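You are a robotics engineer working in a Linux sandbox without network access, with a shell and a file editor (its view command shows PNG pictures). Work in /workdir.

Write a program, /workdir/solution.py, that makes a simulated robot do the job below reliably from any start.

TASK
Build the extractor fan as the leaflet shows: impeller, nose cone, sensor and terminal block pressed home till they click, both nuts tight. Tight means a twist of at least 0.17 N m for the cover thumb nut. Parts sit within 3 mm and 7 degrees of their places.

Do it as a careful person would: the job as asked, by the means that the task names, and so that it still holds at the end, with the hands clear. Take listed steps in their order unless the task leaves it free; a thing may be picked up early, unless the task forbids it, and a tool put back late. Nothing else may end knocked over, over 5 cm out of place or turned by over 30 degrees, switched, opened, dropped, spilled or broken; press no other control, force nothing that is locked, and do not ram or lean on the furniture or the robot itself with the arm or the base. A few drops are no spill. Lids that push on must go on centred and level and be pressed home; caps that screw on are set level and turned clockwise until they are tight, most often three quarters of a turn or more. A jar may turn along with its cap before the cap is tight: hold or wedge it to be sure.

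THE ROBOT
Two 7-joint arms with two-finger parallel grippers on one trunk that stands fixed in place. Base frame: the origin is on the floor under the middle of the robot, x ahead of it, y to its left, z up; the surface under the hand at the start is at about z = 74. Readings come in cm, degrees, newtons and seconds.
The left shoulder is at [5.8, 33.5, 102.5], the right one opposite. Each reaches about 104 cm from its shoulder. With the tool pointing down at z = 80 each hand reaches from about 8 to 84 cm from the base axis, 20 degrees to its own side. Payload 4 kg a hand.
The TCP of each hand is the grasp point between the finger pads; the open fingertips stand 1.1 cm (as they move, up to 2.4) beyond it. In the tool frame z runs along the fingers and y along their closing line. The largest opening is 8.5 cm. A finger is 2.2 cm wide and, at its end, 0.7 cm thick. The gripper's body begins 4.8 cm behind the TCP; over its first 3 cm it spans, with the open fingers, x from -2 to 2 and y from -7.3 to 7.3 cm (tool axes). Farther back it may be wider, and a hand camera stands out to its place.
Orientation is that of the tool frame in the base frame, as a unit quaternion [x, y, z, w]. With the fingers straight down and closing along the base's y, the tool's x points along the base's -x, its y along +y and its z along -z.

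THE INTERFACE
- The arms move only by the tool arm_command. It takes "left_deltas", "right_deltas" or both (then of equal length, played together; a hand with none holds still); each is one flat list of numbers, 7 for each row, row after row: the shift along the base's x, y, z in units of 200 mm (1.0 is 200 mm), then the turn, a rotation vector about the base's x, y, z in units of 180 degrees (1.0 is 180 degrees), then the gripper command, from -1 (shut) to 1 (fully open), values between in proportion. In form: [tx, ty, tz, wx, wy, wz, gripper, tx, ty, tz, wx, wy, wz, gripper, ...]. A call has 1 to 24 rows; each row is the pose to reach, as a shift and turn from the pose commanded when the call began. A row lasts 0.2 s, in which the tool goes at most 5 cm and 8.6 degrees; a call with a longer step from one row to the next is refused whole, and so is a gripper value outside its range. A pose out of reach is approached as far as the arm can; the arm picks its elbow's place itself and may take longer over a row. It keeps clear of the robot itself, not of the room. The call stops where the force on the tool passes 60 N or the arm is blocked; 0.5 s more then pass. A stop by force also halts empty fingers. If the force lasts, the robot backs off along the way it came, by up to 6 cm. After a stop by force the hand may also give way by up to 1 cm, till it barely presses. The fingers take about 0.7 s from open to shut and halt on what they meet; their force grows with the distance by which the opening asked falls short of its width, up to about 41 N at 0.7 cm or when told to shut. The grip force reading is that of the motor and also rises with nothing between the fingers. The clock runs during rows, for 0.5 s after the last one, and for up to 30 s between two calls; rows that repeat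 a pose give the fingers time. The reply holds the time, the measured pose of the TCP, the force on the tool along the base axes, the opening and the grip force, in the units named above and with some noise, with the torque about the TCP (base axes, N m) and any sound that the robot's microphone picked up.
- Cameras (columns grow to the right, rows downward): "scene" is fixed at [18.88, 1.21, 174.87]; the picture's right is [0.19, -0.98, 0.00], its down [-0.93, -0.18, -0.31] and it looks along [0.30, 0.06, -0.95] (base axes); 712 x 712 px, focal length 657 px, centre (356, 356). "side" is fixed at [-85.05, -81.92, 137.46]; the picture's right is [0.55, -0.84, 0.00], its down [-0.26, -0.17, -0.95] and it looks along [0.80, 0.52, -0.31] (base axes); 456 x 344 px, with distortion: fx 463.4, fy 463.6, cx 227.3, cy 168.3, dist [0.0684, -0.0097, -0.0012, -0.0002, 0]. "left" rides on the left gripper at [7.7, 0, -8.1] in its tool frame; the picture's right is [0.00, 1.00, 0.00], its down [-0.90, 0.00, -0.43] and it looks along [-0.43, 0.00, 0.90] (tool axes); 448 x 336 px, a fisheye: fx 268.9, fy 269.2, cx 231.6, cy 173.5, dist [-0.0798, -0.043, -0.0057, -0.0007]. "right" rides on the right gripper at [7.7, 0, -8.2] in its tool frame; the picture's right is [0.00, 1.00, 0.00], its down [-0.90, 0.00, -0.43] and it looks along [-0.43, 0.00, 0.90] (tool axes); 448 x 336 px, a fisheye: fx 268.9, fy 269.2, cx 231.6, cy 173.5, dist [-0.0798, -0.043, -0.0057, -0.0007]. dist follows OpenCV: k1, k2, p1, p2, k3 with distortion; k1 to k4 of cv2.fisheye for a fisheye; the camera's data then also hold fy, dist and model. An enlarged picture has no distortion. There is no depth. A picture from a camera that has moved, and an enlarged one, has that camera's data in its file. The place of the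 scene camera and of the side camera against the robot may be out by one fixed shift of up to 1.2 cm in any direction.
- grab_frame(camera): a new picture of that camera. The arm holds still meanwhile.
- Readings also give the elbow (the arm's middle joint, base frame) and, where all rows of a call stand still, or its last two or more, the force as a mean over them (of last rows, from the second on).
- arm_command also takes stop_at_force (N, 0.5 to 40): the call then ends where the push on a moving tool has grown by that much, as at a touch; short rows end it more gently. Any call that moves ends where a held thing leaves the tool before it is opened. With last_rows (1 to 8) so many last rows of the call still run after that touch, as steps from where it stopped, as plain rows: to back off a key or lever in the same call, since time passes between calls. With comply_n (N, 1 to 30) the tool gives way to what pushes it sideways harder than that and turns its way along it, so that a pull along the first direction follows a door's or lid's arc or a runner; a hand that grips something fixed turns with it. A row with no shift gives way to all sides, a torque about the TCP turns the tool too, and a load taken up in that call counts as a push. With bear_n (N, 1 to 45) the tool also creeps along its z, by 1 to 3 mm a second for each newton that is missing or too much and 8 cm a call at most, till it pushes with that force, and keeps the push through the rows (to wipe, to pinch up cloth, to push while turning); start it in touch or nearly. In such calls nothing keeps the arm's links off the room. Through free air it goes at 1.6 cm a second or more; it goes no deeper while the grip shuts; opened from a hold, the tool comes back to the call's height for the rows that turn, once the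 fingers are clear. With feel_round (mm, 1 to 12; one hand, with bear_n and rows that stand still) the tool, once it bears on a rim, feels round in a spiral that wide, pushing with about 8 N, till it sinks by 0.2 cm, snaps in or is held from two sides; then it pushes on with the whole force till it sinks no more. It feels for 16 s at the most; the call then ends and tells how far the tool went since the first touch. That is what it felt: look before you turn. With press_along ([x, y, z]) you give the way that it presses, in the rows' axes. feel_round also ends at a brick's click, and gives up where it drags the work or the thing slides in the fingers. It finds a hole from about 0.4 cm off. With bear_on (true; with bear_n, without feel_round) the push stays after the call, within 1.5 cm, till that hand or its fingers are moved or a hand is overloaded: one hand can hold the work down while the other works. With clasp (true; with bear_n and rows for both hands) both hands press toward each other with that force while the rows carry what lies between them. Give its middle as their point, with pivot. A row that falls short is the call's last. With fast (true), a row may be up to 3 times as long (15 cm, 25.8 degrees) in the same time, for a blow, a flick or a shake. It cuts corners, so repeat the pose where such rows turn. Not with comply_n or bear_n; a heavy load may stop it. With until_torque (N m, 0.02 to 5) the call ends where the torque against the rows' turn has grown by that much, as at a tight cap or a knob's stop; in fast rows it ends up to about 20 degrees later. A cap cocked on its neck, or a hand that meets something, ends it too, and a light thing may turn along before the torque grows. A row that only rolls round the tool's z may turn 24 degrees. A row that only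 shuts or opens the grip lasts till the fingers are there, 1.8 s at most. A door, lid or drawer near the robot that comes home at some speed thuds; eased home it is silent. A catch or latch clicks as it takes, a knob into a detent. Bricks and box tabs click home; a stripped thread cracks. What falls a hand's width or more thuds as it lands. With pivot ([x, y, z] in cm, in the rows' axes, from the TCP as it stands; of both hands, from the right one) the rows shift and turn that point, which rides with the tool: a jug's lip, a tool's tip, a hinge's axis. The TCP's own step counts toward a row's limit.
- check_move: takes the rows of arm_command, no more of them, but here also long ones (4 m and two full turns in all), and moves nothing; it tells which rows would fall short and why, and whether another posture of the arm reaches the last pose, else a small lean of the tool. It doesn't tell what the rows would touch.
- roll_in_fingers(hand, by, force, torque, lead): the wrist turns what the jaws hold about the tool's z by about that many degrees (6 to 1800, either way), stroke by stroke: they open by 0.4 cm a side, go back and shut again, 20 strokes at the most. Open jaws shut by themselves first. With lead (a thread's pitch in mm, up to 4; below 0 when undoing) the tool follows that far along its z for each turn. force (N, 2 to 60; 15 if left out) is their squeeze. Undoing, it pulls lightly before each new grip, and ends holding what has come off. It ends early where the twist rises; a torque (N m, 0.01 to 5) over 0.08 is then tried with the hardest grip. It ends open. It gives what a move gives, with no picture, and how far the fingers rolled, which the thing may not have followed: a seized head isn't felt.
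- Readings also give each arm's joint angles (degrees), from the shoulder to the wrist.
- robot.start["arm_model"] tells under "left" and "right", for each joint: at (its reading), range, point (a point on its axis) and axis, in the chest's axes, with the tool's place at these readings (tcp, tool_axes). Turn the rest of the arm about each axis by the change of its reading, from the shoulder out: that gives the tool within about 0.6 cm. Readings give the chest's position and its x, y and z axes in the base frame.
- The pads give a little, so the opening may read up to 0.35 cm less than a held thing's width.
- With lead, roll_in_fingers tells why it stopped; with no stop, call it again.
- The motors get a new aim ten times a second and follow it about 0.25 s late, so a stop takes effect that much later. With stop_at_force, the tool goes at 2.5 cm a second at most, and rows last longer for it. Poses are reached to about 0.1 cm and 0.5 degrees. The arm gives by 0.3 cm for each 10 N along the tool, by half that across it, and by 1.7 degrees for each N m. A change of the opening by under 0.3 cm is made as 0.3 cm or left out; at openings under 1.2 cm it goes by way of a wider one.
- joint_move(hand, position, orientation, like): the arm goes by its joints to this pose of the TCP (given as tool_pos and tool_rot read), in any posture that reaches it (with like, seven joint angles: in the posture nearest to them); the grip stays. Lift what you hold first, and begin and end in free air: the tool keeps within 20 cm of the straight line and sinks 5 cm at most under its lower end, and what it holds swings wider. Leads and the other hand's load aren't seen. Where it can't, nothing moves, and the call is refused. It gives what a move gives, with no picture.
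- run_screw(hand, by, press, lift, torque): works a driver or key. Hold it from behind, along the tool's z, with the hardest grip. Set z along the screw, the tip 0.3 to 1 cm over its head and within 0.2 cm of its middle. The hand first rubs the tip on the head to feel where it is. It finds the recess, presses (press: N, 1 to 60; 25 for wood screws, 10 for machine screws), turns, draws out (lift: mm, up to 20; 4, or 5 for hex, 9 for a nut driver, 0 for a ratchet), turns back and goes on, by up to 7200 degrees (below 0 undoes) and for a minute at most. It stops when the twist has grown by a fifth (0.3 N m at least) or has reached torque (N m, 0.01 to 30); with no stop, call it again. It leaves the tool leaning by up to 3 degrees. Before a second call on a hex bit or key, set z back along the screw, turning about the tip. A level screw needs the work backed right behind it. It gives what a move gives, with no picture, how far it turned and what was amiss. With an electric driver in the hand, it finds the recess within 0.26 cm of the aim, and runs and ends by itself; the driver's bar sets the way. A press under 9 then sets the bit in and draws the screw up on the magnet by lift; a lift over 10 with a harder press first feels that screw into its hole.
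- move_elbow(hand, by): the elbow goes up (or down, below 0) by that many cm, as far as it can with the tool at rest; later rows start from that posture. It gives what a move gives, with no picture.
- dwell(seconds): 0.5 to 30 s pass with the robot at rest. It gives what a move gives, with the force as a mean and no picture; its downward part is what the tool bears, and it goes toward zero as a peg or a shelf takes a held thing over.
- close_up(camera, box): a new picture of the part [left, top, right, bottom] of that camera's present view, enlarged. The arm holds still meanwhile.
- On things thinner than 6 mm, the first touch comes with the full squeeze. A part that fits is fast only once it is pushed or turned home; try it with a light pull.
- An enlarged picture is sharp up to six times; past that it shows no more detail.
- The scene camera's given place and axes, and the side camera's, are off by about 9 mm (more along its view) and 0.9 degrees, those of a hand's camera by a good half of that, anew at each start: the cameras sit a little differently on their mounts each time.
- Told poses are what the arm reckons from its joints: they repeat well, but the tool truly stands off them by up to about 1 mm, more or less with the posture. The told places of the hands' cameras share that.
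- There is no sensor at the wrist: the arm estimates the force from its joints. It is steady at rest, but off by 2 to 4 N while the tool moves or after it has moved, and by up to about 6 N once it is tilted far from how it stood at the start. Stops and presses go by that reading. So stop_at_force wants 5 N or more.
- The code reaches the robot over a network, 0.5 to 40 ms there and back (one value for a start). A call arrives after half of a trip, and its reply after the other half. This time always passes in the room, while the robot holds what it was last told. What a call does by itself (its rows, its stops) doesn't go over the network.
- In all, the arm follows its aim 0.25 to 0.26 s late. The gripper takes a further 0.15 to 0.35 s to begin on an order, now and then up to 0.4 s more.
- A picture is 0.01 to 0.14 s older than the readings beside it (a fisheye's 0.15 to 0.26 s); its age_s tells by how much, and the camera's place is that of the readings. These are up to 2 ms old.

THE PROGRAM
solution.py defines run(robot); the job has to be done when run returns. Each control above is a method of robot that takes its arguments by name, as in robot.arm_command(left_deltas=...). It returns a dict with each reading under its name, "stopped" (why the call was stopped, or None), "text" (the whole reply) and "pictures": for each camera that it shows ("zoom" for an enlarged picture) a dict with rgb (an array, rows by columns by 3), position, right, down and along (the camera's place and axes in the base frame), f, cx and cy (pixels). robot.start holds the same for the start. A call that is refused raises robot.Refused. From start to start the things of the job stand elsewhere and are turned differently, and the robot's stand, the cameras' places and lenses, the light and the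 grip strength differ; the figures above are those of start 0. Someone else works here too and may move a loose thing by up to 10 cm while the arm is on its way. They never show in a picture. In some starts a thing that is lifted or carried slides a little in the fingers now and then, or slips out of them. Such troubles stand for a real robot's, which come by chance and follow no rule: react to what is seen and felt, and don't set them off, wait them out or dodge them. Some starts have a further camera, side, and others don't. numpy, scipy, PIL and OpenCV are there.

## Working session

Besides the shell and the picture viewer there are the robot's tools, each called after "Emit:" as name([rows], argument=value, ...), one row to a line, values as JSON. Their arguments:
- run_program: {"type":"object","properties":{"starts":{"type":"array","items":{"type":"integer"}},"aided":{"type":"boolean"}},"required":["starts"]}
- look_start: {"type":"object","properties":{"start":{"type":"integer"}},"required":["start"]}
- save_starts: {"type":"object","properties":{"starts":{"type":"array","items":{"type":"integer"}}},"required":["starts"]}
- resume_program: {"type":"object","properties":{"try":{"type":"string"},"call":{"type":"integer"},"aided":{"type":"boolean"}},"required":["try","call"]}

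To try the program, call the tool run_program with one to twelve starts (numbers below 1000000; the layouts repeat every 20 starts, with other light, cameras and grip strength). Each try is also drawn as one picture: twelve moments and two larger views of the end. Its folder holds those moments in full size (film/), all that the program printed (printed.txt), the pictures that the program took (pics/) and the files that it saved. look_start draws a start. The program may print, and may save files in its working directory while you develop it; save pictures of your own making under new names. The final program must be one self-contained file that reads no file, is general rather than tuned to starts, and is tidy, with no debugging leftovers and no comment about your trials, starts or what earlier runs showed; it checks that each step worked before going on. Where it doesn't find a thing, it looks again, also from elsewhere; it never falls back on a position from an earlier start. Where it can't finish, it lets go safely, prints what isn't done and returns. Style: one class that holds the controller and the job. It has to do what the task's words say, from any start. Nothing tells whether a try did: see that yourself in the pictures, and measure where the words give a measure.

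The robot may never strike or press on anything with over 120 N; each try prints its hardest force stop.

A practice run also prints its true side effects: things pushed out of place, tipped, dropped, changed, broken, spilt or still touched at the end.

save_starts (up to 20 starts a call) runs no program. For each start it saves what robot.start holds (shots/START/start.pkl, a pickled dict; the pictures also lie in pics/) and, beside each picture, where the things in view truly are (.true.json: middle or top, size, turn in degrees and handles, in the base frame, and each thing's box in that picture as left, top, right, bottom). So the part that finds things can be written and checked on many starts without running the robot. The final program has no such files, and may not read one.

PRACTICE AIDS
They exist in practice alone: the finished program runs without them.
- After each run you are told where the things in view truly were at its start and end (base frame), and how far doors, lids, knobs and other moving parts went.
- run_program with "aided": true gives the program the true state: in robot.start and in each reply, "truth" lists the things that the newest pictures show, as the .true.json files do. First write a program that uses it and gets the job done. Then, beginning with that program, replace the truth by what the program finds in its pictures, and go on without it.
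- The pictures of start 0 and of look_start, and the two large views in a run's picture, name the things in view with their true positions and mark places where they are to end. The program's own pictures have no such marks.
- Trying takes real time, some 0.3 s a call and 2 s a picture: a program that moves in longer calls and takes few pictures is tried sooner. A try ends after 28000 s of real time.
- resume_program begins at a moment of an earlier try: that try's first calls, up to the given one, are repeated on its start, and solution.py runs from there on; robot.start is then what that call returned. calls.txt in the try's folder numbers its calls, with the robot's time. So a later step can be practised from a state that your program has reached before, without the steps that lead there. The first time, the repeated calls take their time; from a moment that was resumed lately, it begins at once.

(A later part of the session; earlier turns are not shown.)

```bash
cd /workdir; sed -n 1,520p dev/core.py
```

```text
"""Builds the extractor fan of the leaflet, guided by the two hand cameras.

Lengths are in cm and angles in degrees. Poses are 4x4 matrices in the base frame.
"""
from contextlib import suppress
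from itertools import accumulate, product
from operator import itemgetter
from types import SimpleNamespace as Record

import cv2
import numpy as np
from scipy.spatial.transform import Rotation

first, second = itemgetter(0), itemgetter(1)


# ---------------------------------------------------------------- poses

def frame(position=(0, 0, 0), turn=(0, 0, 0)):
    pose = np.eye(4)
    pose[:3, :3] = cv2.Rodrigues(np.radians(np.array(turn, float)))[0]
    pose[:3, 3] = position
    return pose


def shift(x=0., y=0., z=0.):
    return frame((x, y, z))


def turn(x=0., y=0., z=0.):
    return frame(turn=(x, y, z))


def inv(pose):
    return np.linalg.inv(pose)


def carry(pose, points):
    return np.asarray(points, float) @ pose[:3, :3].T + pose[:3, 3]


def turn_between(a, b):
    """Rotation vector, in base axes, that takes the axes of a to those of b."""
    return Rotation.from_matrix(b[:3, :3] @ a[:3, :3].T).as_rotvec(degrees=True)


def azimuth(vector):
    return np.degrees(np.arctan2(vector[1], vector[0]))


def wrap(angle, period=360.):
    return (angle + period / 2) % period - period / 2


def pointing_down(position, heading=0., lean=0.):
    """Tool pose with its camera toward `heading`; a positive lean raises the camera."""
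    return shift(*position) @ turn(z=heading) @ turn(x=180) @ turn(y=lean)


def level(pose, z):
    """The pose set upright at a height."""
    return shift(*pose[:2, 3], z) @ turn(z=azimuth(pose[:, 0]))


def swing(a, b):
    """Rotation vector of the shortest turn from one direction to another."""
    axis = np.cross(a, b)
    return axis / max(norm(axis), 1e-9) * np.degrees(np.arctan2(norm(axis), np.dot(a, b)))


def norm(vectors):
    return np.linalg.norm(vectors, axis=-1)


def alike(a, b, reach):
    return norm((a - b)[:3, 3]) < reach and norm(turn_between(a, b)) < 20


def path(stations, step=3., angle=8.2):
    """Poses at most a step and an angle apart, on straight, eased legs from station to station."""
    poses = []
    for start, goal in zip(stations, stations[1:]):
        span, rotation = (goal - start)[:3, 3], turn_between(start, goal)
        count = int(1.3 * max(norm(span) / step, norm(rotation) / angle) + .999)
        for t in np.linspace(0, 1, count + 1)[1:]:
            t -= .3 * np.sin(2 * np.pi * t) / (2 * np.pi)
            poses.append(turn(*rotation * t) @ start)
            poses[-1][:3, 3] = start[:3, 3] + span * t
    return poses or stations[-1:]


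# ---------------------------------------------------------------- shapes
# An edge is a row of samples: point, tangent, and the way to its brighter side (or zero).
# A solid is an upright disc or box, hollow where it has an inner size.

def circle(radius, z, x=0., y=0., bright=0):
    count = int(np.clip(radius * 25, 14, 72))
    angles = (np.arange(count) + .5) * 2 * np.pi / count
    out = np.c_[np.cos(angles), np.sin(angles), np.zeros(count)]
    return np.hstack([(x, y, z) + radius * out, np.cross((0, 0, 1), out), bright * out])


def segment(start, end, bright=(0, 0, 0)):
    start, span = np.array(start, float), np.subtract(end, start)
    count = int(np.clip(norm(span) * 4, 3, 24))
    points = start + np.linspace(.1, .9, count)[:, None] * span
    return np.hstack([points, np.tile(np.r_[span / norm(span), bright], (count, 1))])


def rectangle(a, b, z, x=0., y=0., bright=0):
    corners = [(x + a, y - b, z), (x + a, y + b, z), (x - a, y + b, z), (x - a, y - b, z)]
    outward = np.array([(1, 0, 0), (0, 1, 0), (-1, 0, 0), (0, -1, 0)])
    return np.vstack([segment(corners[i], corners[(i + 1) % 4], bright * outward[i])
                      for i in range(4)])


def cuboid(a, b, z0, z1, x=0., y=0., bright=0):
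    uprights = [segment((x + i, y + j, z0), (x + i, y + j, z1)) for i in (-a, a) for j in (-b, b)]
    return np.vstack([rectangle(a, b, z, x, y, bright) for z in (z0, z1)] + uprights)


def placed(edges, pose):
    return np.hstack([carry(pose, edges[:, :3]), edges[:, 3:6] @ pose[:3, :3].T, edges[:, 6:] @ pose[:3, :3].T])


def disc(radius, z0, z1, x=0., y=0., inner=None):
    return Record(round=True, middle=np.array([x, y]), z0=z0, z1=z1, outer=radius, inner=inner)


def box(half, z0, z1, x=0., y=0., inner=None):
    return Record(round=False, middle=np.array([x, y]), z0=z0, z1=z1, outer=np.array(half),
                  inner=inner and np.array(inner))


def shape(edges, solids, flanks=(), period=0, hue=None, band=None, grain=.1, bulk=()):
    """`flanks` (x, y, z0, z1, radius) are round walls, whose outline depends on the viewer.

    The shape repeats every `period` degrees about z (0: round) and is sought at `grain` cm a pixel.
    It shows its `hue` all over, or only at the points of a `band`.
    `bulk` is further room that it takes up without hiding its own edges.
    """
    edges = np.vstack(edges)
    top = max(solid.z1 for solid in solids)
    return Record(edges=edges, solids=solids, flanks=flanks, period=period, hue=hue, band=band, grain=grain,
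                  bulk=solids + list(bulk), height=top, radius=norm(edges[:, :3] - (0, 0, top / 2)).max())


POSTS = ((6.4, -6.4), (-6.4, 6.4))

PLATE = shape(
    [circle(4.885, 4.13, bright=-1), circle(4.59, 4.13, bright=1),
     circle(2.254, 1.29, bright=-1), circle(1.936, 1.29, bright=1),
     circle(1.23, 1.5, -6.3, -4.5, -1), circle(.94, 1.5, -6.3, -4.5, 1),
     rectangle(7.81, 7.81, 1.39, bright=1), rectangle(8.105, 8.105, 1.39, bright=-1),
     rectangle(8.445, 8.445, .5, bright=-1), rectangle(.54, 2.84, 1.5, 6.4, 1.2, -1),
     cuboid(.94, 1.336, .5, 1.485, -6.4, .5, 1), cuboid(1.843, .94, .5, 1.48, 0, -6.35, 1)]
    + [segment(*carry(turn(z=k), [(r0, .372 * s, .535), (r1, .372 * s, .535), (0, -s, 0)]))
       for k in (0, 90, 180, 270) for s in (-1, 1) for r0, r1 in ((.5, 1.9), (2.4, 4.5))]
    + [circle(.5, 6.82, x, y) for x, y in POSTS],
    [box((8.1, 8.1), .5, 1.39, inner=(7.81, 7.81)),
     disc(4.885, .5, 4.13, inner=4.59), disc(2.254, .5, 1.29, inner=1.936),
     disc(1.23, .5, 1.5, -6.3, -4.5, inner=.94), box((.54, 2.84), .5, 1.5, 6.4, 1.2),
     box((.94, 1.336), .5, 1.485, -6.4, .5), box((1.843, .94), .5, 1.48, 0, -6.35)]
    + [disc(r, .5, z, x, y) for x, y in POSTS for r, z in ((.5, 6.82), (.3, 8.3))],
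    [(x, y, z0, z1, r) for x, y in POSTS for z0, z1, r in ((1.5, 6.82, .5), (6.82, 8.2, .3))],
    period=360, grain=.2)

TRAY = shape([rectangle(11.45, 14.45, 1.2, bright=1)], [box((11.4, 14.4), 0, 1.2, inner=(11.1, 14.1))],
             period=180, grain=.3, bulk=[box((11.5, 14.5), 0, 1.25, inner=(11.1, 14.1))])

HOLDER = shape([cuboid(.88, 2, 0, .95)], [box((.88, 2), 0, .95)])

BACKDROP = shape([cuboid(10, 20, 0, 32, x=10)], [box((10, 20), 0, 32, x=10)])

MOTOR = shape(
    [circle(1.9, z) for z in (.14, .79, 1.68, 2.24)]
    + [circle(1.75, 0), circle(1.75, 2.39), circle(.5, 2.56), circle(.22, 3.8)],
    [disc(1.9, .14, 2.24), disc(1.75, 0, 2.39), disc(.5, 0, 2.56), disc(.3, 0, 3.8)],
    [(0, 0, .1, 2.24, 1.9), (0, 0, 2.56, 3.7, .3)],
    hue=26, band=np.vstack([circle(1.9, z)[:, :3] for z in (.95, 1.25, 1.55)]))

BLADE = np.array([(1.6, -.81, .2), (4.19, -.81, .2), (4.19, .865, 1.04), (1.6, .865, 1.04)])
IMPELLER = shape(
    [circle(1.39, 2.01), circle(.5, 2.63), circle(.5, 2.03)]
    + [segment(*carry(turn(z=k * 360 / 7), BLADE[i:i + 2])) for k in range(7) for i in range(3)],
    [disc(1.39, 0, 2.01), disc(.5, 0, 2.65)],
    [(0, 0, 1.2, 2.01, 1.39), (0, 0, 2.03, 2.63, .5)],
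    period=360 / 7, hue=215, bulk=[disc(4.3, .1, 1.1)])

CONE = shape([circle(1.1, .05), circle(1.1, .67), circle(1.08, 1.05), circle(.6, 0, bright=1)],
             [disc(1.1, 0, .98), disc(.5, 0, 1.5)], [(0, 0, 0, .98, 1.1)])

CHIPS = np.vstack([rectangle(.475, .465, .3, -2.075, -1.265, -1), rectangle(.4, .815, .3, -2.35, 1.115)])
BOARD = shape([cuboid(.19, 2.5, 0, 4.2)] + [placed(CHIPS, turn(z=k) @ turn(y=90)) for k in (0, 180)],
              [box((.19, 2.5), 0, 4.2)], period=180, hue=130)

CAPACITOR = shape([circle(.895, .07), circle(.895, 3.7), circle(.76, 3.8)],
                  [disc(.895, 0, 3.7), disc(.76, 0, 3.8)], [(0, 0, 0, 3.7, .895)], hue=48)

SENSOR = shape([cuboid(.58, .98, .02, 3.38)], [box((.58, .98), .02, 3.38)], period=180, hue=0)

TERMINAL = shape([cuboid(.58, 1.48, .02, 2.98)], [box((.58, 1.48), .02, 2.98)], period=180, hue=24)

COVER = shape(
    [cuboid(8.5, 8.5, 0, 6.7), circle(1.7, 8.11), circle(1.51, 8.3)]
    + [circle(.42, 6.7, x, y, 1) for x, y in POSTS]
    + [circle(2.005 + .749 * k + .338 * i, 6.82, bright=2 * i - 1) for k in range(6) for i in (0, 1)],
    [box((8.5, 8.5), 0, 6.7), disc(1.7, 6.7, 8.11), disc(1.51, 6.7, 8.3)],
    [(0, 0, 6.9, 8.11, 1.7)], period=180, grain=.15)

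NUT = shape([circle(1.2, 2.15), circle(.33, 2.12, bright=1), circle(1.2, .78), circle(.69, 0)],
            [disc(1.2, .78, 2.15, inner=.4), disc(.69, 0, .78)],
            [(0, 0, .88, 2.05, 1.26), (0, 0, 0, .78, .69)], bulk=[disc(1.25, .78, 2.15)])

SHAPES = {'plate': PLATE, 'parts tray': TRAY, 'cover tray': TRAY, 'motor': MOTOR,
          'impeller': IMPELLER, 'nose cone': CONE, 'timer board': BOARD, 'capacitor': CAPACITOR,
          'sensor': SENSOR, 'terminal block': TERMINAL, 'cover': COVER,
          'first nut': NUT, 'second nut': NUT, 'holder': HOLDER,
          'behind parts tray': BACKDROP, 'behind cover tray': BACKDROP}


def step(tray, seat, depth, grips, tilts, thread=0., clicks=False, marked=False):
    """A part comes from a tray and goes `depth` into its `seat` on the plate.

    Its `grips` are (heading, width, height of the fingertips). It can rest at any of the `tilts`, and
    comes at the first. A nut has that much `thread` to run down. A `marked` part shows which way up it
    belongs only by the look of its top face.
    """
    return Record(tray=tray, seat=seat, depth=depth, grips=grips, tilts=tilts, thread=thread, clicks=clicks,
                  marked=marked)


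STEPS = {
    'motor': step('parts tray', shift(z=.535), .76, [(0, 3.8, 1.05)], (0, 90, 137)),
    'impeller': step('parts tray', shift(z=3.1), 1.25, [(0, 2.78, 1.25)], (0, 157), clicks=True),
    'nose cone': step('parts tray', shift(z=5.12), .65, [(0, 2.2, .2)], (0, 90, 180), clicks=True),
    'timer board': step('parts tray', shift(6.4, 1.2, .5), 1, [(0, 5, 2.6)], (0, 90)),
    'capacitor': step('parts tray', shift(-6.3, -4.5, .5), 1, [(0, 1.8, 2)], (0, 90, 180), marked=True),
    'sensor': step('parts tray', shift(-6.4, .5, .5), 1, [(0, 2, 2.1)], (90, 0), clicks=True, marked=True),
    'terminal block': step('parts tray', shift(0, -6.35, .5) @ turn(z=90), 1, [(0, 3, 1.8)], (90, 0),
                           clicks=True, marked=True),
    'cover': step('cover tray', shift(z=.5), 1.5, [(0, 3.4, 6.95), (90, 3.4, 6.95)], (0,)),
    'first nut': step('cover tray', shift(*POSTS[0], 7.29), 1, [(0, 2.5, 1.1)], (0, 54, 90, 180), thread=.58),
    'second nut': step('cover tray', shift(*POSTS[1], 7.29), 1, [(0, 2.5, 1.1)], (0, 54, 90, 180), thread=.58),
}


def is_round(name):
    return SHAPES[name].period < 180


def middle(name, pose):
    return carry(pose, (0, 0, SHAPES[name].height / 2))


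def hull(name, pose):
    """Points that span a thing at a pose."""
    return np.vstack([pose[:3, 3], carry(pose, SHAPES[name].edges[:, :3])])


def turned(name, pose, rotation):
    """The pose after a turn about the thing's middle, by a rotation vector in base axes."""
    centre = middle(name, pose)
    return frame(centre, rotation) @ shift(*-centre) @ pose


def grounded(name, pose, floor=0.):
    return shift(z=floor - hull(name, pose)[:, 2].min()) @ pose


def settled(name, pose, floor):
    """The pose in which a part comes to rest when it is let go on a floor."""
    up = pose[2, :3]
    ups = np.vstack([np.eye(3), -np.eye(3)])
    if is_round(name):
        ups = [(turn(z=azimuth(up)) @ turn(y=tilt))[:3, 2] for tilt in STEPS[name].tilts]
    return grounded(name, turned(name, pose, swing(pose[:3, :3] @ max(ups, key=up.dot), (0, 0, 1))), floor)


def rests(name, tilts=None):
    """The ways in which a part can lie on a level floor, or lean on something at other tilts."""
    on_edge = [turn(x=90)] if STEPS[name].marked and not is_round(name) else []
    return [grounded(name, pose) for pose in [turn(y=tilt) for tilt in tilts or STEPS[name].tilts] + on_edge]


def leanings(name, step):
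    return rests(name, range(0, min(max(STEPS[name].tilts) + 45, 181), step))


def twins(name):
    """The turns about its axis that leave a part as it was."""
    return [turn(z=angle) for angle in range(0, 360, 15 if is_round(name) else 180)]


def fingertip(opening):
    """How far the fingertips stand beyond the TCP."""
    return .95 * np.sqrt(5.715 ** 2 - (opening / 2 - .49) ** 2) - 2.99


def gripper(opening):
    """The solids of a hand, in its tool frame."""
    tip, y = fingertip(opening), opening / 2
    fingers = [box(half, z0, z1, y=side * (y + offset)) for side in (-1, 1)
               for half, z0, z1, offset in (((1.1, .33), tip - 3.75, tip, .33),
                                            ((1.1, .3), tip - 4.3, tip - .65, .95),
                                            ((1.8, 1.55), -5.5, tip - 4.2, 1.55))]
    return fingers + [box((2, 6.3 + .14 * opening), -10, -4.9), box((4.6, 4.6), -32, -9.5),
                      box((1.2, 2), -12.2, -8.4, x=-4.2), box((3, 1.4), -11.7, -8.3, x=7),
                      box((4, 4.6), -16.3, -14, x=4)]


def wire(solids):
    """Points along the edges of boxes, close together on the slim ones."""
    points = []
    for solid in solids:
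        low = np.r_[solid.middle - solid.outer, solid.z0]
        high = np.r_[solid.middle + solid.outer, solid.z1]
        step = .3 if solid.outer[1] < .5 else .9
        grid = np.stack(np.meshgrid(*[np.linspace(a, b, int((b - a) / step) + 2)
                                      for a, b in zip(low, high)]), -1).reshape(-1, 3)
        points.append(grid[(np.isclose(grid, low) | np.isclose(grid, high)).sum(1) >= 2])
    return np.vstack(points)


def distance(points, solids):
    """The least distance from any of the points to any of the solids, below zero inside."""
    least = np.inf
    for solid in solids:
        offset = np.abs(points[:, :2] - solid.middle)

        def beyond(size):
            if solid.round:
                return norm(offset) - size
            return norm(np.maximum(offset - size, 0)) + np.minimum((offset - size).max(1), 0)

        across = beyond(solid.outer)
        if solid.inner is not None:
            across = np.maximum(across, -beyond(solid.inner))
        gaps = np.c_[across, np.maximum(solid.z0 - points[:, 2], points[:, 2] - solid.z1)]
        least = min(least, (norm(np.maximum(gaps, 0)) + np.minimum(gaps.max(1), 0)).min())
    return least


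def hidden(points, eye, solids, slack=.03):
    """Which of the points the solids hide from the eye."""
    rays = np.where(np.abs(eye - points) < 1e-9, 1e-9, eye - points)
    result = np.zeros(len(points), bool)
    for solid in solids:
        start, ray = points[:, :2] - solid.middle, rays[:, :2]

        def crossing(size):
            if solid.round:
                a, b = (ray * ray).sum(1), (start * ray).sum(1)
                root = np.sqrt(np.maximum(b * b - a * ((start * start).sum(1) - size ** 2), 0))
                return (-b - root) / a, (-b + root) / a
            sides = np.stack([(-size - start) / ray, (size - start) / ray])
            return sides.min(0).max(1), sides.max(0).min(1)

        levels = (np.array([[solid.z0 + slack], [solid.z1 - slack]]) - points[:, 2]) / rays[:, 2]
        enter, leave = crossing(solid.outer - slack)
        near = np.maximum(np.maximum(levels.min(0), enter), 0)
        far = np.minimum(np.minimum(levels.max(0), leave), 1)
        hit = near < far
        if solid.inner is not None:
            enter, leave = crossing(solid.inner + slack)
            hit &= (near < enter) | (far > leave)
        result |= hit
    return result


def outline(model, eye):
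    """The edge samples of a shape that an eye, given in the shape's frame, can see."""
    edges = [model.edges]
    for x, y, z0, z1, radius in model.flanks:
        toward = eye[:2] - (x, y)
        if norm(toward) > radius:
            for angle in np.radians(azimuth(toward)) + np.arccos(radius / norm(toward)) * np.array([-1, 1]):
                spot = (x + radius * np.cos(angle), y + radius * np.sin(angle))
                edges.append(segment((*spot, z0), (*spot, z1)))
    edges = np.vstack(edges)
    return edges[~hidden(edges[:, :3], eye, model.solids)]


# ---------------------------------------------------------------- the robot and the job

SIDE = {'left': 1, 'right': -1}
MOUNT = shift(7.7, 0, -8.15) @ turn(y=-25.47) @ turn(z=90)
STIFFNESS = np.array([25, 25, 15])      # N a cm by which the commanded pose lies beyond a touch
TRAY_FLOOR = .4
HEADROOM = 5.5          # height over the table that clears any small part
THREAD_PITCH = .1
TIGHT = .3              # N m, well over the 0.17 asked for

# Joint angles: parked with the elbow up and out, and the lowest and highest that are easy and that are usable.
HOME = np.array([-78.4, 16.3, -78.5, 98.6, 16.3, 78.5, -2.9])
EASY = np.array([(-110, -80, -120, 65, -90, 35, -60), (110, 80, 120, 130, 90, 88, 60)])
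USABLE = np.array([(-173, -108, -173, 15, -173, 8, -173), (173, 108, 173, 144, 173, 115, 173)])
ELBOW_ROOM = 55         # a wall may stand beside the table: no joint goes farther to the side

# How far a pose may be off along and about x, y and z.
FREE = (2, 2, 2, 5, 5, 10)
RESTING = (1, 1, .01, .1, .1, 10)
TUMBLED = (2, 2, 2, 20, 20, 20)


class Mishap(Exception):
    """An attempt went wrong; another may succeed."""


class FanBuilder:
    def __init__(self, robot):
        self.robot = robot
        self.readings = dict(robot.start)
        self.chest = shift(*robot.start['chest position'])
        self.arm = {hand: Record(**{key: np.array(value) for key, value in robot.start['arm_model'][hand].items()})
                    for hand in SIDE}
        self.home = {hand: self.kinematics(hand, HOME)[0] for hand in SIDE}
        self.lens = {hand: robot.start['pictures'][hand] for hand in SIDE}
        self.bias = {hand: np.eye(4) for hand in SIDE}
        self.mount = {hand: MOUNT for hand in SIDE}
        self.white = {hand: np.ones(3) for hand in SIDE}
        self.asked = {hand: 8.5 for hand in SIDE}
        self.held = {hand: None for hand in SIDE}
        self.worker = {}        # tray: the hand on its side
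        self.where = {}         # thing: its pose, as far as it is known
        self.seated = {}        # part: its pose on the plate
        self.clicked = set()
        self.finished = []
        self.tried = []         # tool poses of the grasps made so far
        self.barred = []        # tool poses on the way to which the arm was blocked
        self.last_seen = None
        self.heard = []
        self.table = 74.
        self.table_for = {}     # hand: the table's height as its camera sees it
        self.busy = set(SIDE)
        self.still = False
        self.aim = {hand: self.pose(hand) for hand in SIDE}

    # ------------------------------------------------------------ moving

    def call(self, control, **arguments):
        """Uses a control, takes its readings and notices a load that is gone."""
        try:
            reply = getattr(self.robot, control)(**arguments)
        except self.robot.Refused as refusal:
            raise Mishap(str(refusal)) from refusal
        self.readings.update(reply)
        self.still = control in ('dwell', 'close_up')
        self.heard.append(str(reply.get('heard')))
        for hand, load in self.held.items():
            if load and self.read(hand, 'opening') < load.width - .7:
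                self.held[hand], self.aim[hand] = None, self.pose(hand)
                self.last_seen = middle(load.name, self.aim[hand] @ load.pose)
                raise Mishap(f'the {load.name} left the fingers')
        return reply

    def read(self, hand, name):
        return np.array(self.readings[f'{hand}_{name}'], float)

    def pose(self, hand):
        """The tool's pose from the readings, less the offset that they have against the camera's."""
        pose = shift(*self.read(hand, 'tool_pos') + self.bias[hand][:3, 3])
        told = Rotation.from_quat(self.read(hand, 'tool_rot')).as_matrix()
        pose[:3, :3] = self.bias[hand][:3, :3] @ told
        return pose

    def bearing(self, hand, point):
        """The direction from an arm's shoulder to a point."""
        return azimuth(point - carry(self.chest, self.arm[hand].point[1]))

    def kinematics(self, hand, joints):
        """The tool's pose at some joint angles, and the axes and places of the joints."""
        arm, links = self.arm[hand], np.tile(np.eye(4), (7, 1, 1))
        links[:, :3, :3] = Rotation.from_rotvec(arm.axis * np.radians(joints - arm.at)[:, None]).as_matrix()
        links[:, :3, 3] = arm.point - np.einsum('nij,nj->ni', links[:, :3, :3], arm.point)
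        links = self.chest @ np.array(list(accumulate(links, np.matmul)))
        tool = shift(*arm.tcp)
        tool[:3, :3] = arm.tool_axes.T
        axes, points = (np.einsum('nij,nj->ni', links[:, :3, :3], vectors) for vectors in (arm.axis, arm.point))
        return links[-1] @ tool, axes, points + links[:, :3, 3]

    def rehearse(self, hand, joints, poses, room=ELBOW_ROOM):
        """The strain after an arm follows poses with the least motion: 0 if easy, 1 if it meets a limit."""
        for pose in poses + 2 * poses[-1:]:
            tool, axes, points = self.kinematics(hand, joints)
            strain = ((joints - EASY) / (USABLE - EASY)).max()
            if strain >= 1 or np.abs(points[:, 1]).max() > room:
                return 1
            slopes = np.hstack([np.cross(axes, tool[:3, 3] - points) / 100, axes]).T
            error = np.r_[np.degrees((pose - tool)[:3, 3] / 100), turn_between(tool, pose)]
            joints = joints + slopes.T @ np.linalg.solve(slopes @ slopes.T + 1e-5 * np.eye(6), error)
        return np.clip(strain, 0, 1)

    def strain(self, hand, pose):
        if any(alike(pose, barred, 5) for barred in self.barred):
            return 1
        return self.rehearse(hand, HOME, path([self.home[hand], pose], 10, 25), ELBOW_ROOM - 3)

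    def follow(self, hand, poses, **options):
        """Plays poses as rows and keeps track of the commanded pose; returns the last reply."""
        calls = -(-len(poses) // 24)
        start = self.aim[hand]
        for batch in np.array_split(poses, calls):
            rows = [np.r_[(pose[:3, 3] - start[:3, 3]) / 20, turn_between(start, pose) / 180,
                          self.asked[hand] / 4.25 - 1] for pose in batch]
            reply = self.call('arm_command', **{hand + '_deltas': np.ravel(rows).tolist()}, **options)
            way, start = batch[-1][:3, 3] - start[:3, 3], batch[-1]
            if reply['stopped']:
                break
        reached = self.pose(hand)
        offset, twist = reached[:3, 3] - start[:3, 3], turn_between(start, reached)
        along = way * (way @ offset) / max(way @ way, 1e-9)
        if reply['stopped']:
            on_line = norm(offset - along) < .2 and norm(twist) < 1
            self.aim[hand] = shift(*along) @ start if on_line else reached
        elif norm(self.read(hand, 'ft_force')) > 9:
            self.aim[hand] = start
        else:
            trust = 1 if norm(offset) > .35 else .25
            self.aim[hand] = frame(start[:3, 3] + trust * offset, trust * twist) @ frame(-start[:3, 3]) @ start
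```

```bash
cd /workdir; sed -n 520,1020p dev/core.py
```

```text
            self.aim[hand] = frame(start[:3, 3] + trust * offset, trust * twist) @ frame(-start[:3, 3]) @ start
        return reply

    def move(self, hand, goal, step=3., **options):
        return self.follow(hand, path([self.aim[hand], goal], step), **options)

    def grip(self, hand, opening):
        self.asked[hand] = float(np.clip(opening, 0, 8.5))
        self.follow(hand, [self.aim[hand]])
        return float(self.read(hand, 'opening'))

    def clearance(self, points, ignore=()):
        """The least distance from points to the things that are known, up to 3 cm."""
        least = 3.
        for name, pose in self.where.items():
            if name not in ignore:
                model = SHAPES[name]
                local = carry(inv(pose), points)
                local = local[norm(local - (0, 0, model.height / 2)) < model.radius + 3]
                if len(local):
                    least = min(least, distance(local, model.bulk))
        return least

    def route(self, hand, goal):
        """The lowest way to a pose that the arm can follow with its hand and load clear; None if there is none."""
        points = np.vstack([wire(gripper(w)) for w in (self.read(hand, 'opening'), self.asked[hand])])
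        if self.held[hand]:
            points = np.vstack([points, hull(self.held[hand].name, self.held[hand].pose)])
        start = self.aim[hand]
        for height in np.arange(min(start[2, 3], goal[2, 3]), self.table + 40, 1.5):
            leave, arrive = (shift(z=max(height - pose[2, 3], 0)) @ pose for pose in (start, goal))
            midway = (leave + arrive)[:3, 3] / 2
            for stations in ([leave, arrive], [leave, pointing_down(midway, self.bearing(hand, midway)), arrive]):
                swept = (carry(pose, points) for pose in [leave, arrive] + path(stations, 1.5))
                if all(p[:, 2].min() > self.table + HEADROOM and self.clearance(p) > 1.2 for p in swept):
                    poses = path([start] + stations + [goal], 2 if self.held[hand] else 3)
                    if self.rehearse(hand, self.read(hand, 'joint angles'), poses) < 1:
                        return poses
        return None

    def travel(self, hand, goal, opening=None):
        """Goes to a pose, with the other arm out of the way."""
        for other in self.busy - {hand}:
            self.park(other)
        if opening is not None:
            self.asked[hand] = float(np.clip(opening, 0, 8.5))
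        poses = self.route(hand, goal)
        if not poses:
            self.unwind(hand)
            poses = self.route(hand, goal)
        self.busy = {hand}
        stopped = self.follow(hand, poses)['stopped'] if poses else 'no way'
        if stopped:
            self.barred += [goal] * ('blocked' in stopped)
            raise Mishap(f'the way of the {hand} hand is barred')
        reached = self.pose(hand)
        if norm((reached - goal)[:3, 3]) > 1 or norm(turn_between(reached, goal)) > 4:
            raise Mishap(f'the {hand} hand did not get where it was sent')

    def unwind(self, hand):
        """Rises and takes the parked posture joint by joint."""
        self.move(hand, shift(z=max(self.table + 26 - self.aim[hand][2, 3], 0)) @ self.aim[hand])
        self.call('joint_move', hand=hand, position=self.home[hand][:3, 3].tolist(), like=HOME.tolist(),
                  orientation=Rotation.from_matrix(self.home[hand][:3, :3]).as_quat().tolist())
        self.aim[hand] = self.pose(hand)

    def park(self, hand):
        self.asked[hand] = 8.5
        poses = self.route(hand, self.home[hand])
        if poses:
            self.follow(hand, poses)
        if np.abs(self.read(hand, 'joint angles') - HOME).max() > 30:
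            self.unwind(hand)
        self.busy.discard(hand)

    def back_off(self, hand, opening, height=3.):
        """Lets go and rises."""
        self.held[hand] = None
        self.grip(hand, opening)
        self.move(hand, shift(z=height) @ self.aim[hand], 1.5)

    # ------------------------------------------------------------ seeing

    def picture(self, hand, point, size):
        """An enlarged picture, about `size` cm wide, of the place round a point."""
        if not self.still:
            self.call('dwell', seconds=.5)
        self.table = self.table_for.get(hand, self.table)
        lens = self.lens[hand]
        local = carry(inv(self.pose(hand) @ self.mount[hand]), point)
        square = local[:2] + size / 2 * np.array([[-1, -1], [1, -1], [1, 1], [-1, 1]])
        matrix = np.array([[lens['f'], 0, lens['cx']], [0, lens['fy'], lens['cy']], [0, 0, 1]])
        u, v = cv2.fisheye.distortPoints(square[None] / local[2], matrix, np.array(lens['dist']))[0].T
        rows, columns = lens['rgb'].shape[:2]
        left, top = np.clip([max(u[0], u[3]), max(v[0], v[1])], 0, [columns - 40, rows - 40])
        right, bottom = np.clip([min(u[1], u[2]), min(v[2], v[3])], [left + 40, top + 40], [columns, rows])
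        reply = self.call('close_up', camera=hand, box=[int(left), int(top), int(right), int(bottom)])
        shot = reply['pictures']['zoom']
        camera = shift(*shot['position'])
        camera[:3, :3] = Rotation.from_matrix(np.c_[shot['right'], shot['down'], shot['along']]).as_matrix()
        tool = camera @ inv(MOUNT)
        self.bias[hand] = np.eye(4)
        told = self.pose(hand)
        self.bias[hand] = frame(tool[:3, 3] - told[:3, 3], turn_between(told, tool))
        image = cv2.GaussianBlur(10 * np.sqrt(shot['rgb'].astype(np.float32) + 4), (0, 0), .8)
        return Record(hand=hand, tool=tool, rgb=shot['rgb'], image=image, f=shot['f'],
                      centre=np.array([shot['cx'], shot['cy']]) - .5, opening=self.read(hand, 'opening'),
                      noise=float(np.median(norm(np.diff(image, axis=1)))) / np.sqrt(3))

    def camera(self, view):
        return view.tool @ self.mount[view.hand]

    def project(self, view, points):
        local = carry(inv(self.camera(view)), points)
        return local[:, :2] / np.maximum(local[:, 2:], 1e-3) * view.f + view.centre, local[:, 2]

    def sample(self, image, pixels):
        pixels = pixels.astype(np.float32)
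        return cv2.remap(image, pixels[..., 0], pixels[..., 1], cv2.INTER_LINEAR,
                         borderMode=cv2.BORDER_REPLICATE)

    def screened(self, eye, points, name):
        """Which points another known thing hides from an eye."""
        return np.any([hidden(carry(inv(pose), points), carry(inv(pose), eye), SHAPES[other].bulk, .06)
                       for other, pose in self.where.items() if other != name] + [np.zeros(len(points))], axis=0)

    def in_sight(self, view, points, name):
        """Which points lie in the picture, behind neither the hand, its load nor another known thing."""
        eye = self.camera(view)[:3, 3]
        pixels, depth = self.project(view, points)
        seen = (depth > 1) & (pixels > 5).all(1) & (pixels < np.array(view.image.shape[1::-1]) - 6).all(1)
        screens = [(view.tool, gripper(view.opening)[:7], .05)]
        load = self.held[view.hand]
        if load and load.name != name:
            screens.append((view.tool @ load.pose, SHAPES[load.name].bulk, -.1))
        for pose, solids, slack in screens:
            seen &= ~hidden(carry(inv(pose), points), carry(inv(pose), eye), solids, slack)
        return seen & ~self.screened(eye, points, name)

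    def match(self, view, name, pose, window):
        """Pairs a thing's edge samples with the picture's edges up to `window` cm beside them."""
        edges = outline(SHAPES[name], carry(inv(pose), self.camera(view)[:3, 3]))
        edges = edges[self.in_sight(view, carry(pose, edges[:, :3]), name)]
        pixels, depth = self.project(view, carry(pose, edges[:, :3]))
        along, bright = (self.project(view, carry(pose, edges[:, :3] + .01 * edges[:, i:i + 3]))[0] - pixels
                         for i in (3, 6))
        if len(edges) == 0:
            return Record(view=view, points=np.zeros((0, 3)), planes=np.zeros((0, 3)),
                          weights=np.zeros(0), offsets=np.zeros(0), sought=0, pixel=1.)
        along /= norm(along)[:, None] + 1e-9
        across = along[:, ::-1] * (-1, 1)
        pixel = np.median(depth) / view.f
        reach = max(3, int(window / pixel) + 2)
        steps = np.arange(-reach - 1, reach + 2)
        line = pixels[:, None] + steps[:, None] * across[:, None]
        profile = sum(self.sample(view.image, line + k * along[:, None]) for k in range(-2, 3)) / 5
        slope = (profile[:, 2:] - profile[:, :-2]) / 2
        strength = norm(slope) / np.sqrt(3)
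        strength[slope.sum(2) * (bright * across).sum(1)[:, None] < 0] = 0
        before, here, after = strength[:, :-2], strength[:, 1:-1], strength[:, 2:]
        steps = steps[2:-2]
        peaks = (here >= before) & (here > after) & (here > max(.6, 1.5 * view.noise))
        merit = peaks * np.sqrt(here) * np.exp(-(steps / reach) ** 2)
        found = np.nonzero(merit.max(1) > 0)[0]
        best = merit.argmax(1)[found]
        before, here, after = before[found, best], here[found, best], after[found, best]
        offsets = steps[best] + .5 * (before - after) / np.minimum(before - 2 * here + after, -1e-6)
        across = across[found]
        spots = (pixels[found] + offsets[:, None] * across - view.centre) / view.f
        planes = np.c_[across, -(across * spots).sum(1)]
        return Record(view=view, points=edges[found, :3], planes=planes / norm(planes)[:, None],
                      weights=np.minimum(here / 4, 1), offsets=offsets * pixel,
                      sought=len(edges), pixel=pixel)

    def adjust(self, matches, pose, guess, spread, window, axes, calibrate=False):
        """Least squares of the matches for a pose near `guess`, and for the camera's mount if asked."""
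        hand = matches[0].view.hand
        stiffness = 1 / np.r_[spread, (1, 1, 1, 2, 2, 2) if calibrate else [1e-6] * 6] ** 2
        for _ in range(6):
            astray = inv(MOUNT) @ self.mount[hand]
            prior = np.r_[axes.T @ (pose[:3, 3] - guess[:3, 3]), axes.T @ turn_between(guess, pose),
                          calibrate * astray[:3, 3], calibrate * turn_between(np.eye(4), astray)]
            normal, gradient = np.diag(stiffness), stiffness * prior
            for match in matches:
                camera = self.camera(match.view)
                points = carry(pose, match.points)
                local, planes = carry(inv(camera), points), match.planes @ camera[:3, :3].T
                errors = (local * match.planes).sum(1)
                slopes = np.hstack([planes @ axes, np.radians(np.cross(points - pose[:3, 3], planes) @ axes),
                                    -match.planes, np.radians(np.cross(match.planes, local))])
                scale = max(window / 4, match.pixel / 2)
                weights = match.weights / (scale ** 2 + errors ** 2) * min(1, 30 / max(len(errors), 1))
                normal += slopes.T @ (weights[:, None] * slopes)
                gradient += slopes.T @ (weights * errors)
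            change = -np.linalg.solve(normal, gradient)
            position = pose[:3, 3] + axes @ change[:3]
            pose = turn(*axes @ change[3:6]) @ pose
            pose[:3, 3] = position
            if calibrate:
                self.mount[hand] = self.mount[hand] @ frame(change[6:9], change[9:])
        return pose

    def fit(self, views, name, guess, spread=RESTING, window=.3, axes=np.eye(3), calibrate=False):
        """Refines a pose; also returns the share of the visible edges that the pictures bear out."""
        pose = guess
        for width in np.geomspace(window, .05, 5):
            matches = [self.match(view, name, pose, width) for view in views]
            pose = self.adjust(matches, pose, guess, spread, width, axes, calibrate)
        matches = [self.match(view, name, pose, .1) for view in views]
        close = sum((np.abs(m.offsets) < max(.04, m.pixel)).sum() for m in matches)
        return pose, close / max(sum(m.sought for m in matches), 20)

    def tint(self, hand, rgb, hue):
        """How well each pixel shows a hue, from 0 to 1."""
        hsv = cv2.cvtColor((rgb / self.white[hand]).astype(np.float32), cv2.COLOR_RGB2HSV)
        width = 12 if hue < 90 else 35
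        return (np.clip(2 - np.abs(wrap(hsv[..., 0] - hue)) / width * 1.5, 0, 1)
                * np.clip((hsv[..., 1] - .25) / .25, 0, 1))

    def unexplained(self, view, name):
        """A mask of the picture without the edges of the plate and the parts that are known."""
        mask, eye = np.ones(view.image.shape[:2], np.float32), self.camera(view)[:3, 3]
        for other, pose in self.where.items():
            if name in STEPS and other != name and (other in STEPS or other == 'plate'):
                edges = placed(outline(SHAPES[other], carry(inv(pose), eye)), pose)
                edges = edges[~self.screened(eye, edges[:, :3], other)]
                (starts, depth), (ends, _) = (self.project(view, edges[:, :3] + k * edges[:, 3:6]) for k in (-.2, .2))
                strokes = np.stack([starts, ends], 1)[depth > 3].round().astype(np.int32)
                cv2.polylines(mask, strokes, False, 0, int(.2 * view.f / norm(eye - pose[:3, 3])) + 1)
        return mask

    def top_view(self, view, name, corner, count):
        """Edge directions and a thing's colour in a picture, laid out on a level grid from a corner."""
        camera, hue, grain = self.camera(view), SHAPES[name].hue, SHAPES[name].grain
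        lens = np.array([[view.f, 0, view.centre[0]], [0, view.f, view.centre[1]], [0, 0, 1]])
        warp = lens @ camera[:3, :3].T @ np.c_[[grain, 0, 0], [0, grain, 0], corner - camera[:3, 3]]
        blur = max(.3, .4 * grain * view.f / (camera[2, 3] - corner[2]))

        def flatten(image):
            return cv2.warpPerspective(cv2.GaussianBlur(image, (0, 0), blur), warp, (count, count),
                                       flags=cv2.INTER_LINEAR | cv2.WARP_INVERSE_MAP)

        valid = cv2.erode(flatten(np.ones(view.image.shape[:2], np.float32)), np.ones((5, 5))) > .99
        image = flatten(view.image)
        dx, dy = (cv2.Sobel(image, cv2.CV_32F, i, 1 - i, scale=1 / 8) * valid[..., None] for i in (1, 0))
        xx, yy, xy = (cv2.GaussianBlur(p.mean(2), (0, 0), .8) for p in (dx * dx, dy * dy, dx * dy))
        power = xx + yy + 1 + 4 * (np.median((xx + yy)[valid]) if valid.any() else 0)
        colour = 0 * xx if hue is None else self.tint(view.hand, flatten(view.rgb.astype(np.float32)), hue)
        share = flatten(self.unexplained(view, name)) / power
        return np.dstack([(xx - yy) * share, 2 * xy * share, colour]).astype(np.float32)

    def template(self, model, pose, eye, origin, margin):
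        """What top_view shows of a shape at a pose, `margin` pixels each way from an origin."""
        def spots(points):
            rays = carry(pose, points) - eye
            return (eye + rays * (origin[2] - eye[2]) / rays[:, 2:] - origin)[:, :2] / model.grain + margin

        def cells(points):
            return np.clip(spots(points).round().astype(np.int32), 0, 2 * margin)

        edges = outline(model, carry(inv(pose), eye))
        angles = 2 * np.arctan2(*(spots(edges[:, :3] + .01 * edges[:, 3:6]) - spots(edges[:, :3])).T[::-1])
        result = np.zeros((2 * margin + 1, 2 * margin + 1, 3), np.float32)
        np.add.at(result, tuple(cells(edges[:, :3]).T[::-1]),
                  -np.c_[np.cos(angles), np.sin(angles), 0 * angles] / len(edges))
        inside = np.zeros(result.shape[:2], np.float32)
        if model.band is not None:
            inside[tuple(cells(model.band[~hidden(model.band, carry(inv(pose), eye), model.solids)]).T[::-1])] = 1
            inside = cv2.dilate(inside, np.ones((3, 3)))
        elif model.hue is not None:
            cv2.fillConvexPoly(inside, cv2.convexHull(cells(edges[:, :3])), 1)
        around = cv2.dilate(inside, np.ones((9, 9))) - cv2.dilate(inside, np.ones((3, 3)))
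        result[..., 2] = (inside - around * inside.sum() / max(around.sum(), 1)) / max(inside.sum(), 200)
        return result

    def scan(self, view, name, rest, centre, reach, count=1, fine=False):
        """The best (score, pose) pairs for a thing that lies in a rest pose within reach of a point."""
        model = SHAPES[name]
        eye, grain = self.camera(view)[:3, 3], model.grain
        core = middle(name, rest)
        rest = shift(*-core) @ rest
        margin = int(1.4 * model.radius / grain) + 6
        tiles = int(np.ceil(reach / (45 * grain)))
        tile = 2 * int(reach / tiles / grain) + 1
        corner = np.r_[centre[:2] - (tiles * tile // 2 + margin) * grain, centre[2] + core[2]]
        features = self.top_view(view, name, corner, tiles * tile + 2 * margin)
        sweep = model.period if rest[2, 2] > .9 else 360
        yaws = np.arange(-sweep / 2, sweep / 2 or 1, np.degrees((2 if fine else 6) * grain / model.radius))
        scores = np.zeros((len(yaws), tiles * tile, tiles * tile), np.float32)
        for i in range(0, tiles * tile, tile):
            for j in range(0, tiles * tile, tile):
                patch = features[i:i + tile + 2 * margin, j:j + tile + 2 * margin]
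                origin = corner + grain * np.array([j + margin + tile // 2, i + margin + tile // 2, 0])
                if patch[margin:-margin, margin:-margin].any():
                    for k, yaw in enumerate(yaws):
                        template = self.template(model, shift(*origin) @ turn(z=yaw) @ rest, eye, origin, margin)
                        scores[k, i:i + tile, j:j + tile] = cv2.matchTemplate(patch, template, cv2.TM_CCORR)
        best, found = scores.max(0), []
        for _ in range(count):
            _, score, _, (j, i) = cv2.minMaxLoc(best)
            spot = corner + grain * np.array([j + margin, i + margin, 0])
            if fine:
                found.append((score, shift(*spot) @ turn(z=yaws[scores[:, i, j].argmax()]) @ rest))
            else:
                found += self.scan(view, name, shift(*core) @ rest, np.r_[spot[:2], centre[2]], 8 * grain, fine=True)
            cv2.circle(best, (j, i), 15, -1, -1)
        return sorted(found, key=first, reverse=True)

    def marks(self, view, name, pose):
        """The share of a part's top face that is not of its body's colour; None if out of sight."""
        model = SHAPES[name]
        half = model.solids[0].outer * np.ones(2)
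        grid = np.meshgrid(np.linspace(-.3, .3, 7) * half[0], np.linspace(-.8, .8, 60) * half[1], model.height)
        points = carry(pose, np.stack(grid, -1).reshape(-1, 3))
        toward = self.camera(view)[:3, 3] - points.mean(0)
        seen = self.in_sight(view, points, name)
        if pose[:3, 2] @ toward / norm(toward) < .25 or seen.mean() < .6:
            return None
        rgb = self.sample(cv2.GaussianBlur(view.rgb, (0, 0), 1.2), self.project(view, points[seen])[0][None])[0]
        rgb = rgb / self.white[view.hand]
        redness = (rgb[:, 0] - rgb[:, 2]) / (rgb.sum(1) + 30)
        return float(np.mean(redness < max(.55 * np.percentile(redness, 85), .08)))

    def overview(self, hand, centre):
        """A wide picture of a place on the table from high above it, or as nearly so as the arm reaches."""
        tool = pointing_down((0, 0, 0), 0, 14)
        tool[:3, 3] = np.r_[centre[:2], self.table + 43] - carry(tool, MOUNT[:3, 3])
        while self.strain(hand, tool) > .9 and norm(inward := (42, 25 * SIDE[hand]) - tool[:2, 3]) > 1:
            tool[:2, 3] += .1 * inward
        self.travel(hand, tool, 8.5)
        return self.picture(hand, np.r_[centre[:2], self.table], 44)

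    def look(self, hand, name, centre, bearing, aside=11):
        """A picture of a part from close by, as nearly from `aside` cm along a bearing as room and reach allow."""
        radius, options = SHAPES[name].radius, []
        for round_by, askew, rise in product((0, -30, 30), (0, -35, 35, -70, 70), (0, 4, 8)):
            eye = carry(shift(*centre) @ turn(z=bearing + round_by), (aside, 0, max(15.5, 2.2 * radius) + rise))
            tool = pointing_down((0, 0, 0), bearing + round_by + askew)
            tool[:3, 3] = eye - carry(tool, MOUNT[:3, 3])
            blind = self.screened(eye, centre[None], name)[0]
            further = abs(round_by) / 30 + abs(askew) / 100 + rise / 8 + 3 * blind
            options.append((further + self.cost(hand, tool, 8.5), tool))
        cost, tool = min(options, key=first)
        if cost >= 10:
            raise Mishap(f'the {name} is out of reach')
        self.travel(hand, tool, 8.5)
        return self.picture(hand, centre, 2 * radius + 3.5)

    # ------------------------------------------------------------ finding

    def floor(self, point):
        """The height of what a loose part lies on at a point."""
        supports = [('parts tray', (11.1, 14.1), TRAY_FLOOR), ('cover tray', (11.1, 14.1), TRAY_FLOOR),
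                    ('plate', (8.5, 8.5), 7.3 if 'cover' in self.seated else .5)]
        for name, half, height in supports:
            if name in self.where and (np.abs(carry(inv(self.where[name]), point)[:2]) < half).all():
                return self.table + height
        return self.table

    def landmark(self):
        """What shows where the plate is, and its pose on the plate."""
        return ('cover', self.seated['cover']) if 'cover' in self.seated else ('plate', np.eye(4))

    def note_plate(self, plate):
        self.where['plate'] = plate
        self.where.update({name: plate @ place for name, place in self.seated.items()})

    def find_plate(self, hand):
        """Finds the plate from high above; returns the picture."""
        name, seat = self.landmark()
        known = self.where.get('plate', shift(50, 2, self.table))
        for offset in ((0, 0), (0, 18), (0, -18), (15, 0), (-15, 0)):
            centre = np.r_[known[:2, 3] + offset, self.table]
            view = self.overview(hand, centre)
            score, pose = self.scan(view, name, seat, centre, 20, 2)[0]
            if score > .45:
                pose = self.fit([view], name, pose, RESTING if hand in self.table_for else FREE, .6)[0] @ inv(seat)
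                backwards = name == 'cover' and pose[:, 0] @ known[:, 0] < 0
                self.note_plate(pose @ turn(z=180 * backwards))
                return view
        raise Mishap('the back plate was not found')

    def calibrate(self, hand):
        """Finds the true mount of a hand's camera from views of the plate all round."""
        self.mount[hand] = MOUNT
        view = self.find_plate(hand)
        plate = self.where['plate']
        matches = [self.match(view, 'plate', plate, .1)]
        for offset, heading, lean, sway in (((0, 0, 24), 0, 0, 0), ((-3, 0, 15), 0, 25, 0),
                                            ((0, 0, 13), 80, 0, 0), ((0, 5, 16), 0, 0, -15),
                                            ((0, 0, 13), 0, 0, 0), ((0, -5, 16), 0, 0, 15),
                                            ((0, 0, 13), -80, 0, 0)):
            tools = (pointing_down(plate[:3, 3] + offset, k * heading, k * lean) @ turn(x=k * sway)
                     for k in (1, .7, .4, 0))
            tool = next((tool for tool in tools if self.strain(hand, tool) < .9), None)
            if tool is None:
                continue
            self.travel(hand, tool)
            view = self.picture(hand, plate[:3, 3] + (0, 0, 2), 22)
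            seen = self.scan(view, 'plate', np.eye(4), plate[:3, 3], 2.5, fine=True)[0][1]
            seen, share = self.fit([view], 'plate', seen, FREE, .6)
            if share > .35:
                matches.append(self.match(view, 'plate', seen, .1))
                plate = self.adjust(matches, plate, plate, (2, 2, 2, .2, .2, 10), .3, np.eye(3), True)
        views = [match.view for match in matches]
        plate, share = self.fit(views, 'plate', level(plate, plate[2, 3]), (2, 2, 2, .02, .02, 10), .2,
                                calibrate=True)
        if share < .6 or len(views) < 5:
            raise Mishap(f'the views of the {hand} camera do not agree')
        self.note_plate(plate)
        self.table = self.table_for[hand] = plate[2, 3]
        pixels, _ = self.project(views[1], carry(plate, circle(4.74, 4.13)[:, :3]))
        white = np.median(self.sample(views[1].rgb, pixels[None])[0], axis=0)
        self.white[hand] = white / white.mean()

    def find_tray(self, hand):
        """The pose of the tray on a hand's side of the plate, and a picture of it."""
        for ahead, aside in ((3, 27), (3, 40), (15, 27), (-9, 27)):
            centre = self.where['plate'][:3, 3] + (ahead, SIDE[hand] * aside, 0)
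            view = self.overview(hand, centre)
            score, pose = self.scan(view, 'parts tray', np.eye(4), centre, 12, 2)[0]
            if score > .7:
                return self.fit([view], 'parts tray', pose)[0], view
        raise Mishap(f'the tray on the {hand} was not found')

    def sightings(self, view, name, centre, reach, ways):
        """(score, pose) of the places that look like a part lying in one of some ways, the best first."""
        centre = np.r_[centre[:2], self.floor(centre)]
        fixtures, found = [other for other in self.where if other not in STEPS], []
        for score, pose in (pair for rest in ways for pair in self.scan(view, name, rest, centre, reach, 3)):
            point = middle(name, pose)
            floor = self.floor(point)
            taken = self.clearance([np.r_[point[:2], max(point[2], floor + .7)]], fixtures) < .3
            found.append((score * (.4 if taken else 1), grounded(name, pose, floor)))
        return sorted(found, key=first, reverse=True)

    def take_stock(self, tray, pose, view, lost=None):
        """Notes where a tray and its parts lie; coloured and large parts claim their places first."""
        self.table = self.table_for[view.hand]
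        self.where[tray] = pose
        angle = max((0, 90, 180, 270), key=lambda angle: (pose @ turn(z=angle))[0, 0])
        self.where['behind ' + tray] = pose @ turn(z=angle) @ shift(x=18 if angle % 180 else 15) @ turn(y=27)
        names = [name for name in STEPS if STEPS[name].tray == tray and name not in self.seated]
        for name in names:
            self.where.pop(name, None)
        coloured = [name for name in names if SHAPES[name].hue is not None and SHAPES[name].band is None]
        for name in sorted(names, key=lambda name: (name not in coloured, -SHAPES[name].radius)):
            score, seen = self.sightings(view, name, pose[:3, 3], 20, rests(name)[:1])[0]
            if score > .55 and name != lost:
                self.where[name] = self.fit([view], name, seen, window=.4)[0]
        if 'timer board' in self.where:
            self.where.setdefault('holder', self.where['timer board'])

    def search(self, hand, name):
        """Looks for a part wherever and however it may lie, first round where it was last and at its seat."""
        home, plate = self.where[STEPS[name].tray][:3, 3], self.where['plate'][:3, 3]
        seat = middle(name, self.where['plate'] @ STEPS[name].seat)
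        tried, best = [], (None, 0)
        for centre in (self.last_seen, home, plate, home + (0, 22 * SIDE[hand], 0), home - (16, 0, 0),
                       plate - (18, 0, 0), plate + (18, 0, 0), home + (16, 0, 0), 2 * plate - home):
            sightings = self.sightings(self.overview(hand, centre), name, centre, 16, leanings(name, 45))
            sightings = [(score, middle(name, pose)) for score, pose in sightings if score > .35]
            limit = len(tried) + 3
            for _, point in sorted(sightings + [(.6, seat)], key=first, reverse=True):
                if best[1] < .7 and len(tried) < limit and all(norm((point - other)[:2]) > 1.5 for other in tried):
                    tried.append(point)
                    with suppress(Mishap):
                        best = max(best, self.examine(hand, name, point), key=second)
            if best[1] >= .7:
                break
        if best[1] < .62:
            raise Mishap(f'the {name} was not found')
        self.where[name] = best[0]

    def examine(self, hand, name, centre):
        """Looks at a place from two sides and above; returns the part's likeliest pose there, and its share."""
        bearing, floor = self.bearing(hand, centre), self.floor(centre)
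        views = [self.look(hand, name, centre, bearing + side, aside) for side, aside in ((50, 11), (0, 2), (-50, 11))]
        taken = [middle(other, pose) for other, pose in self.where.items() if SHAPES[other] is SHAPES[name]]

        def possible(pose):
            points, point = hull(name, pose), middle(name, pose)
            return (norm(point - centre) < 5 and points[:, 2].min() > self.table - .4
                    and all(norm(point - other) > 1.5 for other in taken)
                    and np.mean([self.in_sight(view, points, name) for view in views]) > .4)

        def best_fits(guesses):
            fits = (self.fit(views, name, guess, TUMBLED, .6) for guess in guesses)
            return sorted((fit for fit in fits if possible(fit[0])), key=second, reverse=True)[:3]

        among_parts = norm((centre - self.where['plate'][:3, 3])[:2]) < 13
        guesses = [max((self.scan(view, name, rest, np.r_[centre[:2], floor + lift], 2.5, fine=True)[0]
                        for view in views), key=first)[1]
                   for rest, lift in product(leanings(name, 30), range(4 if among_parts else 2))]
        tips = [carry(turn(z=way), (20, 0, 0)) for way in range(0, 360, 60)] + [(0, 0, 0)]
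        body = SHAPES[name].solids[0]
        end_over = shift(z=body.z0 + body.z1) @ turn(x=180)
        guesses = [pose @ flip for pose, _ in best_fits(guesses) for flip in (np.eye(4), end_over)]
        fits = best_fits(turned(name, pose, tip) for pose, _ in best_fits(guesses) for tip in tips)
        if not fits:
            return None, 0
```

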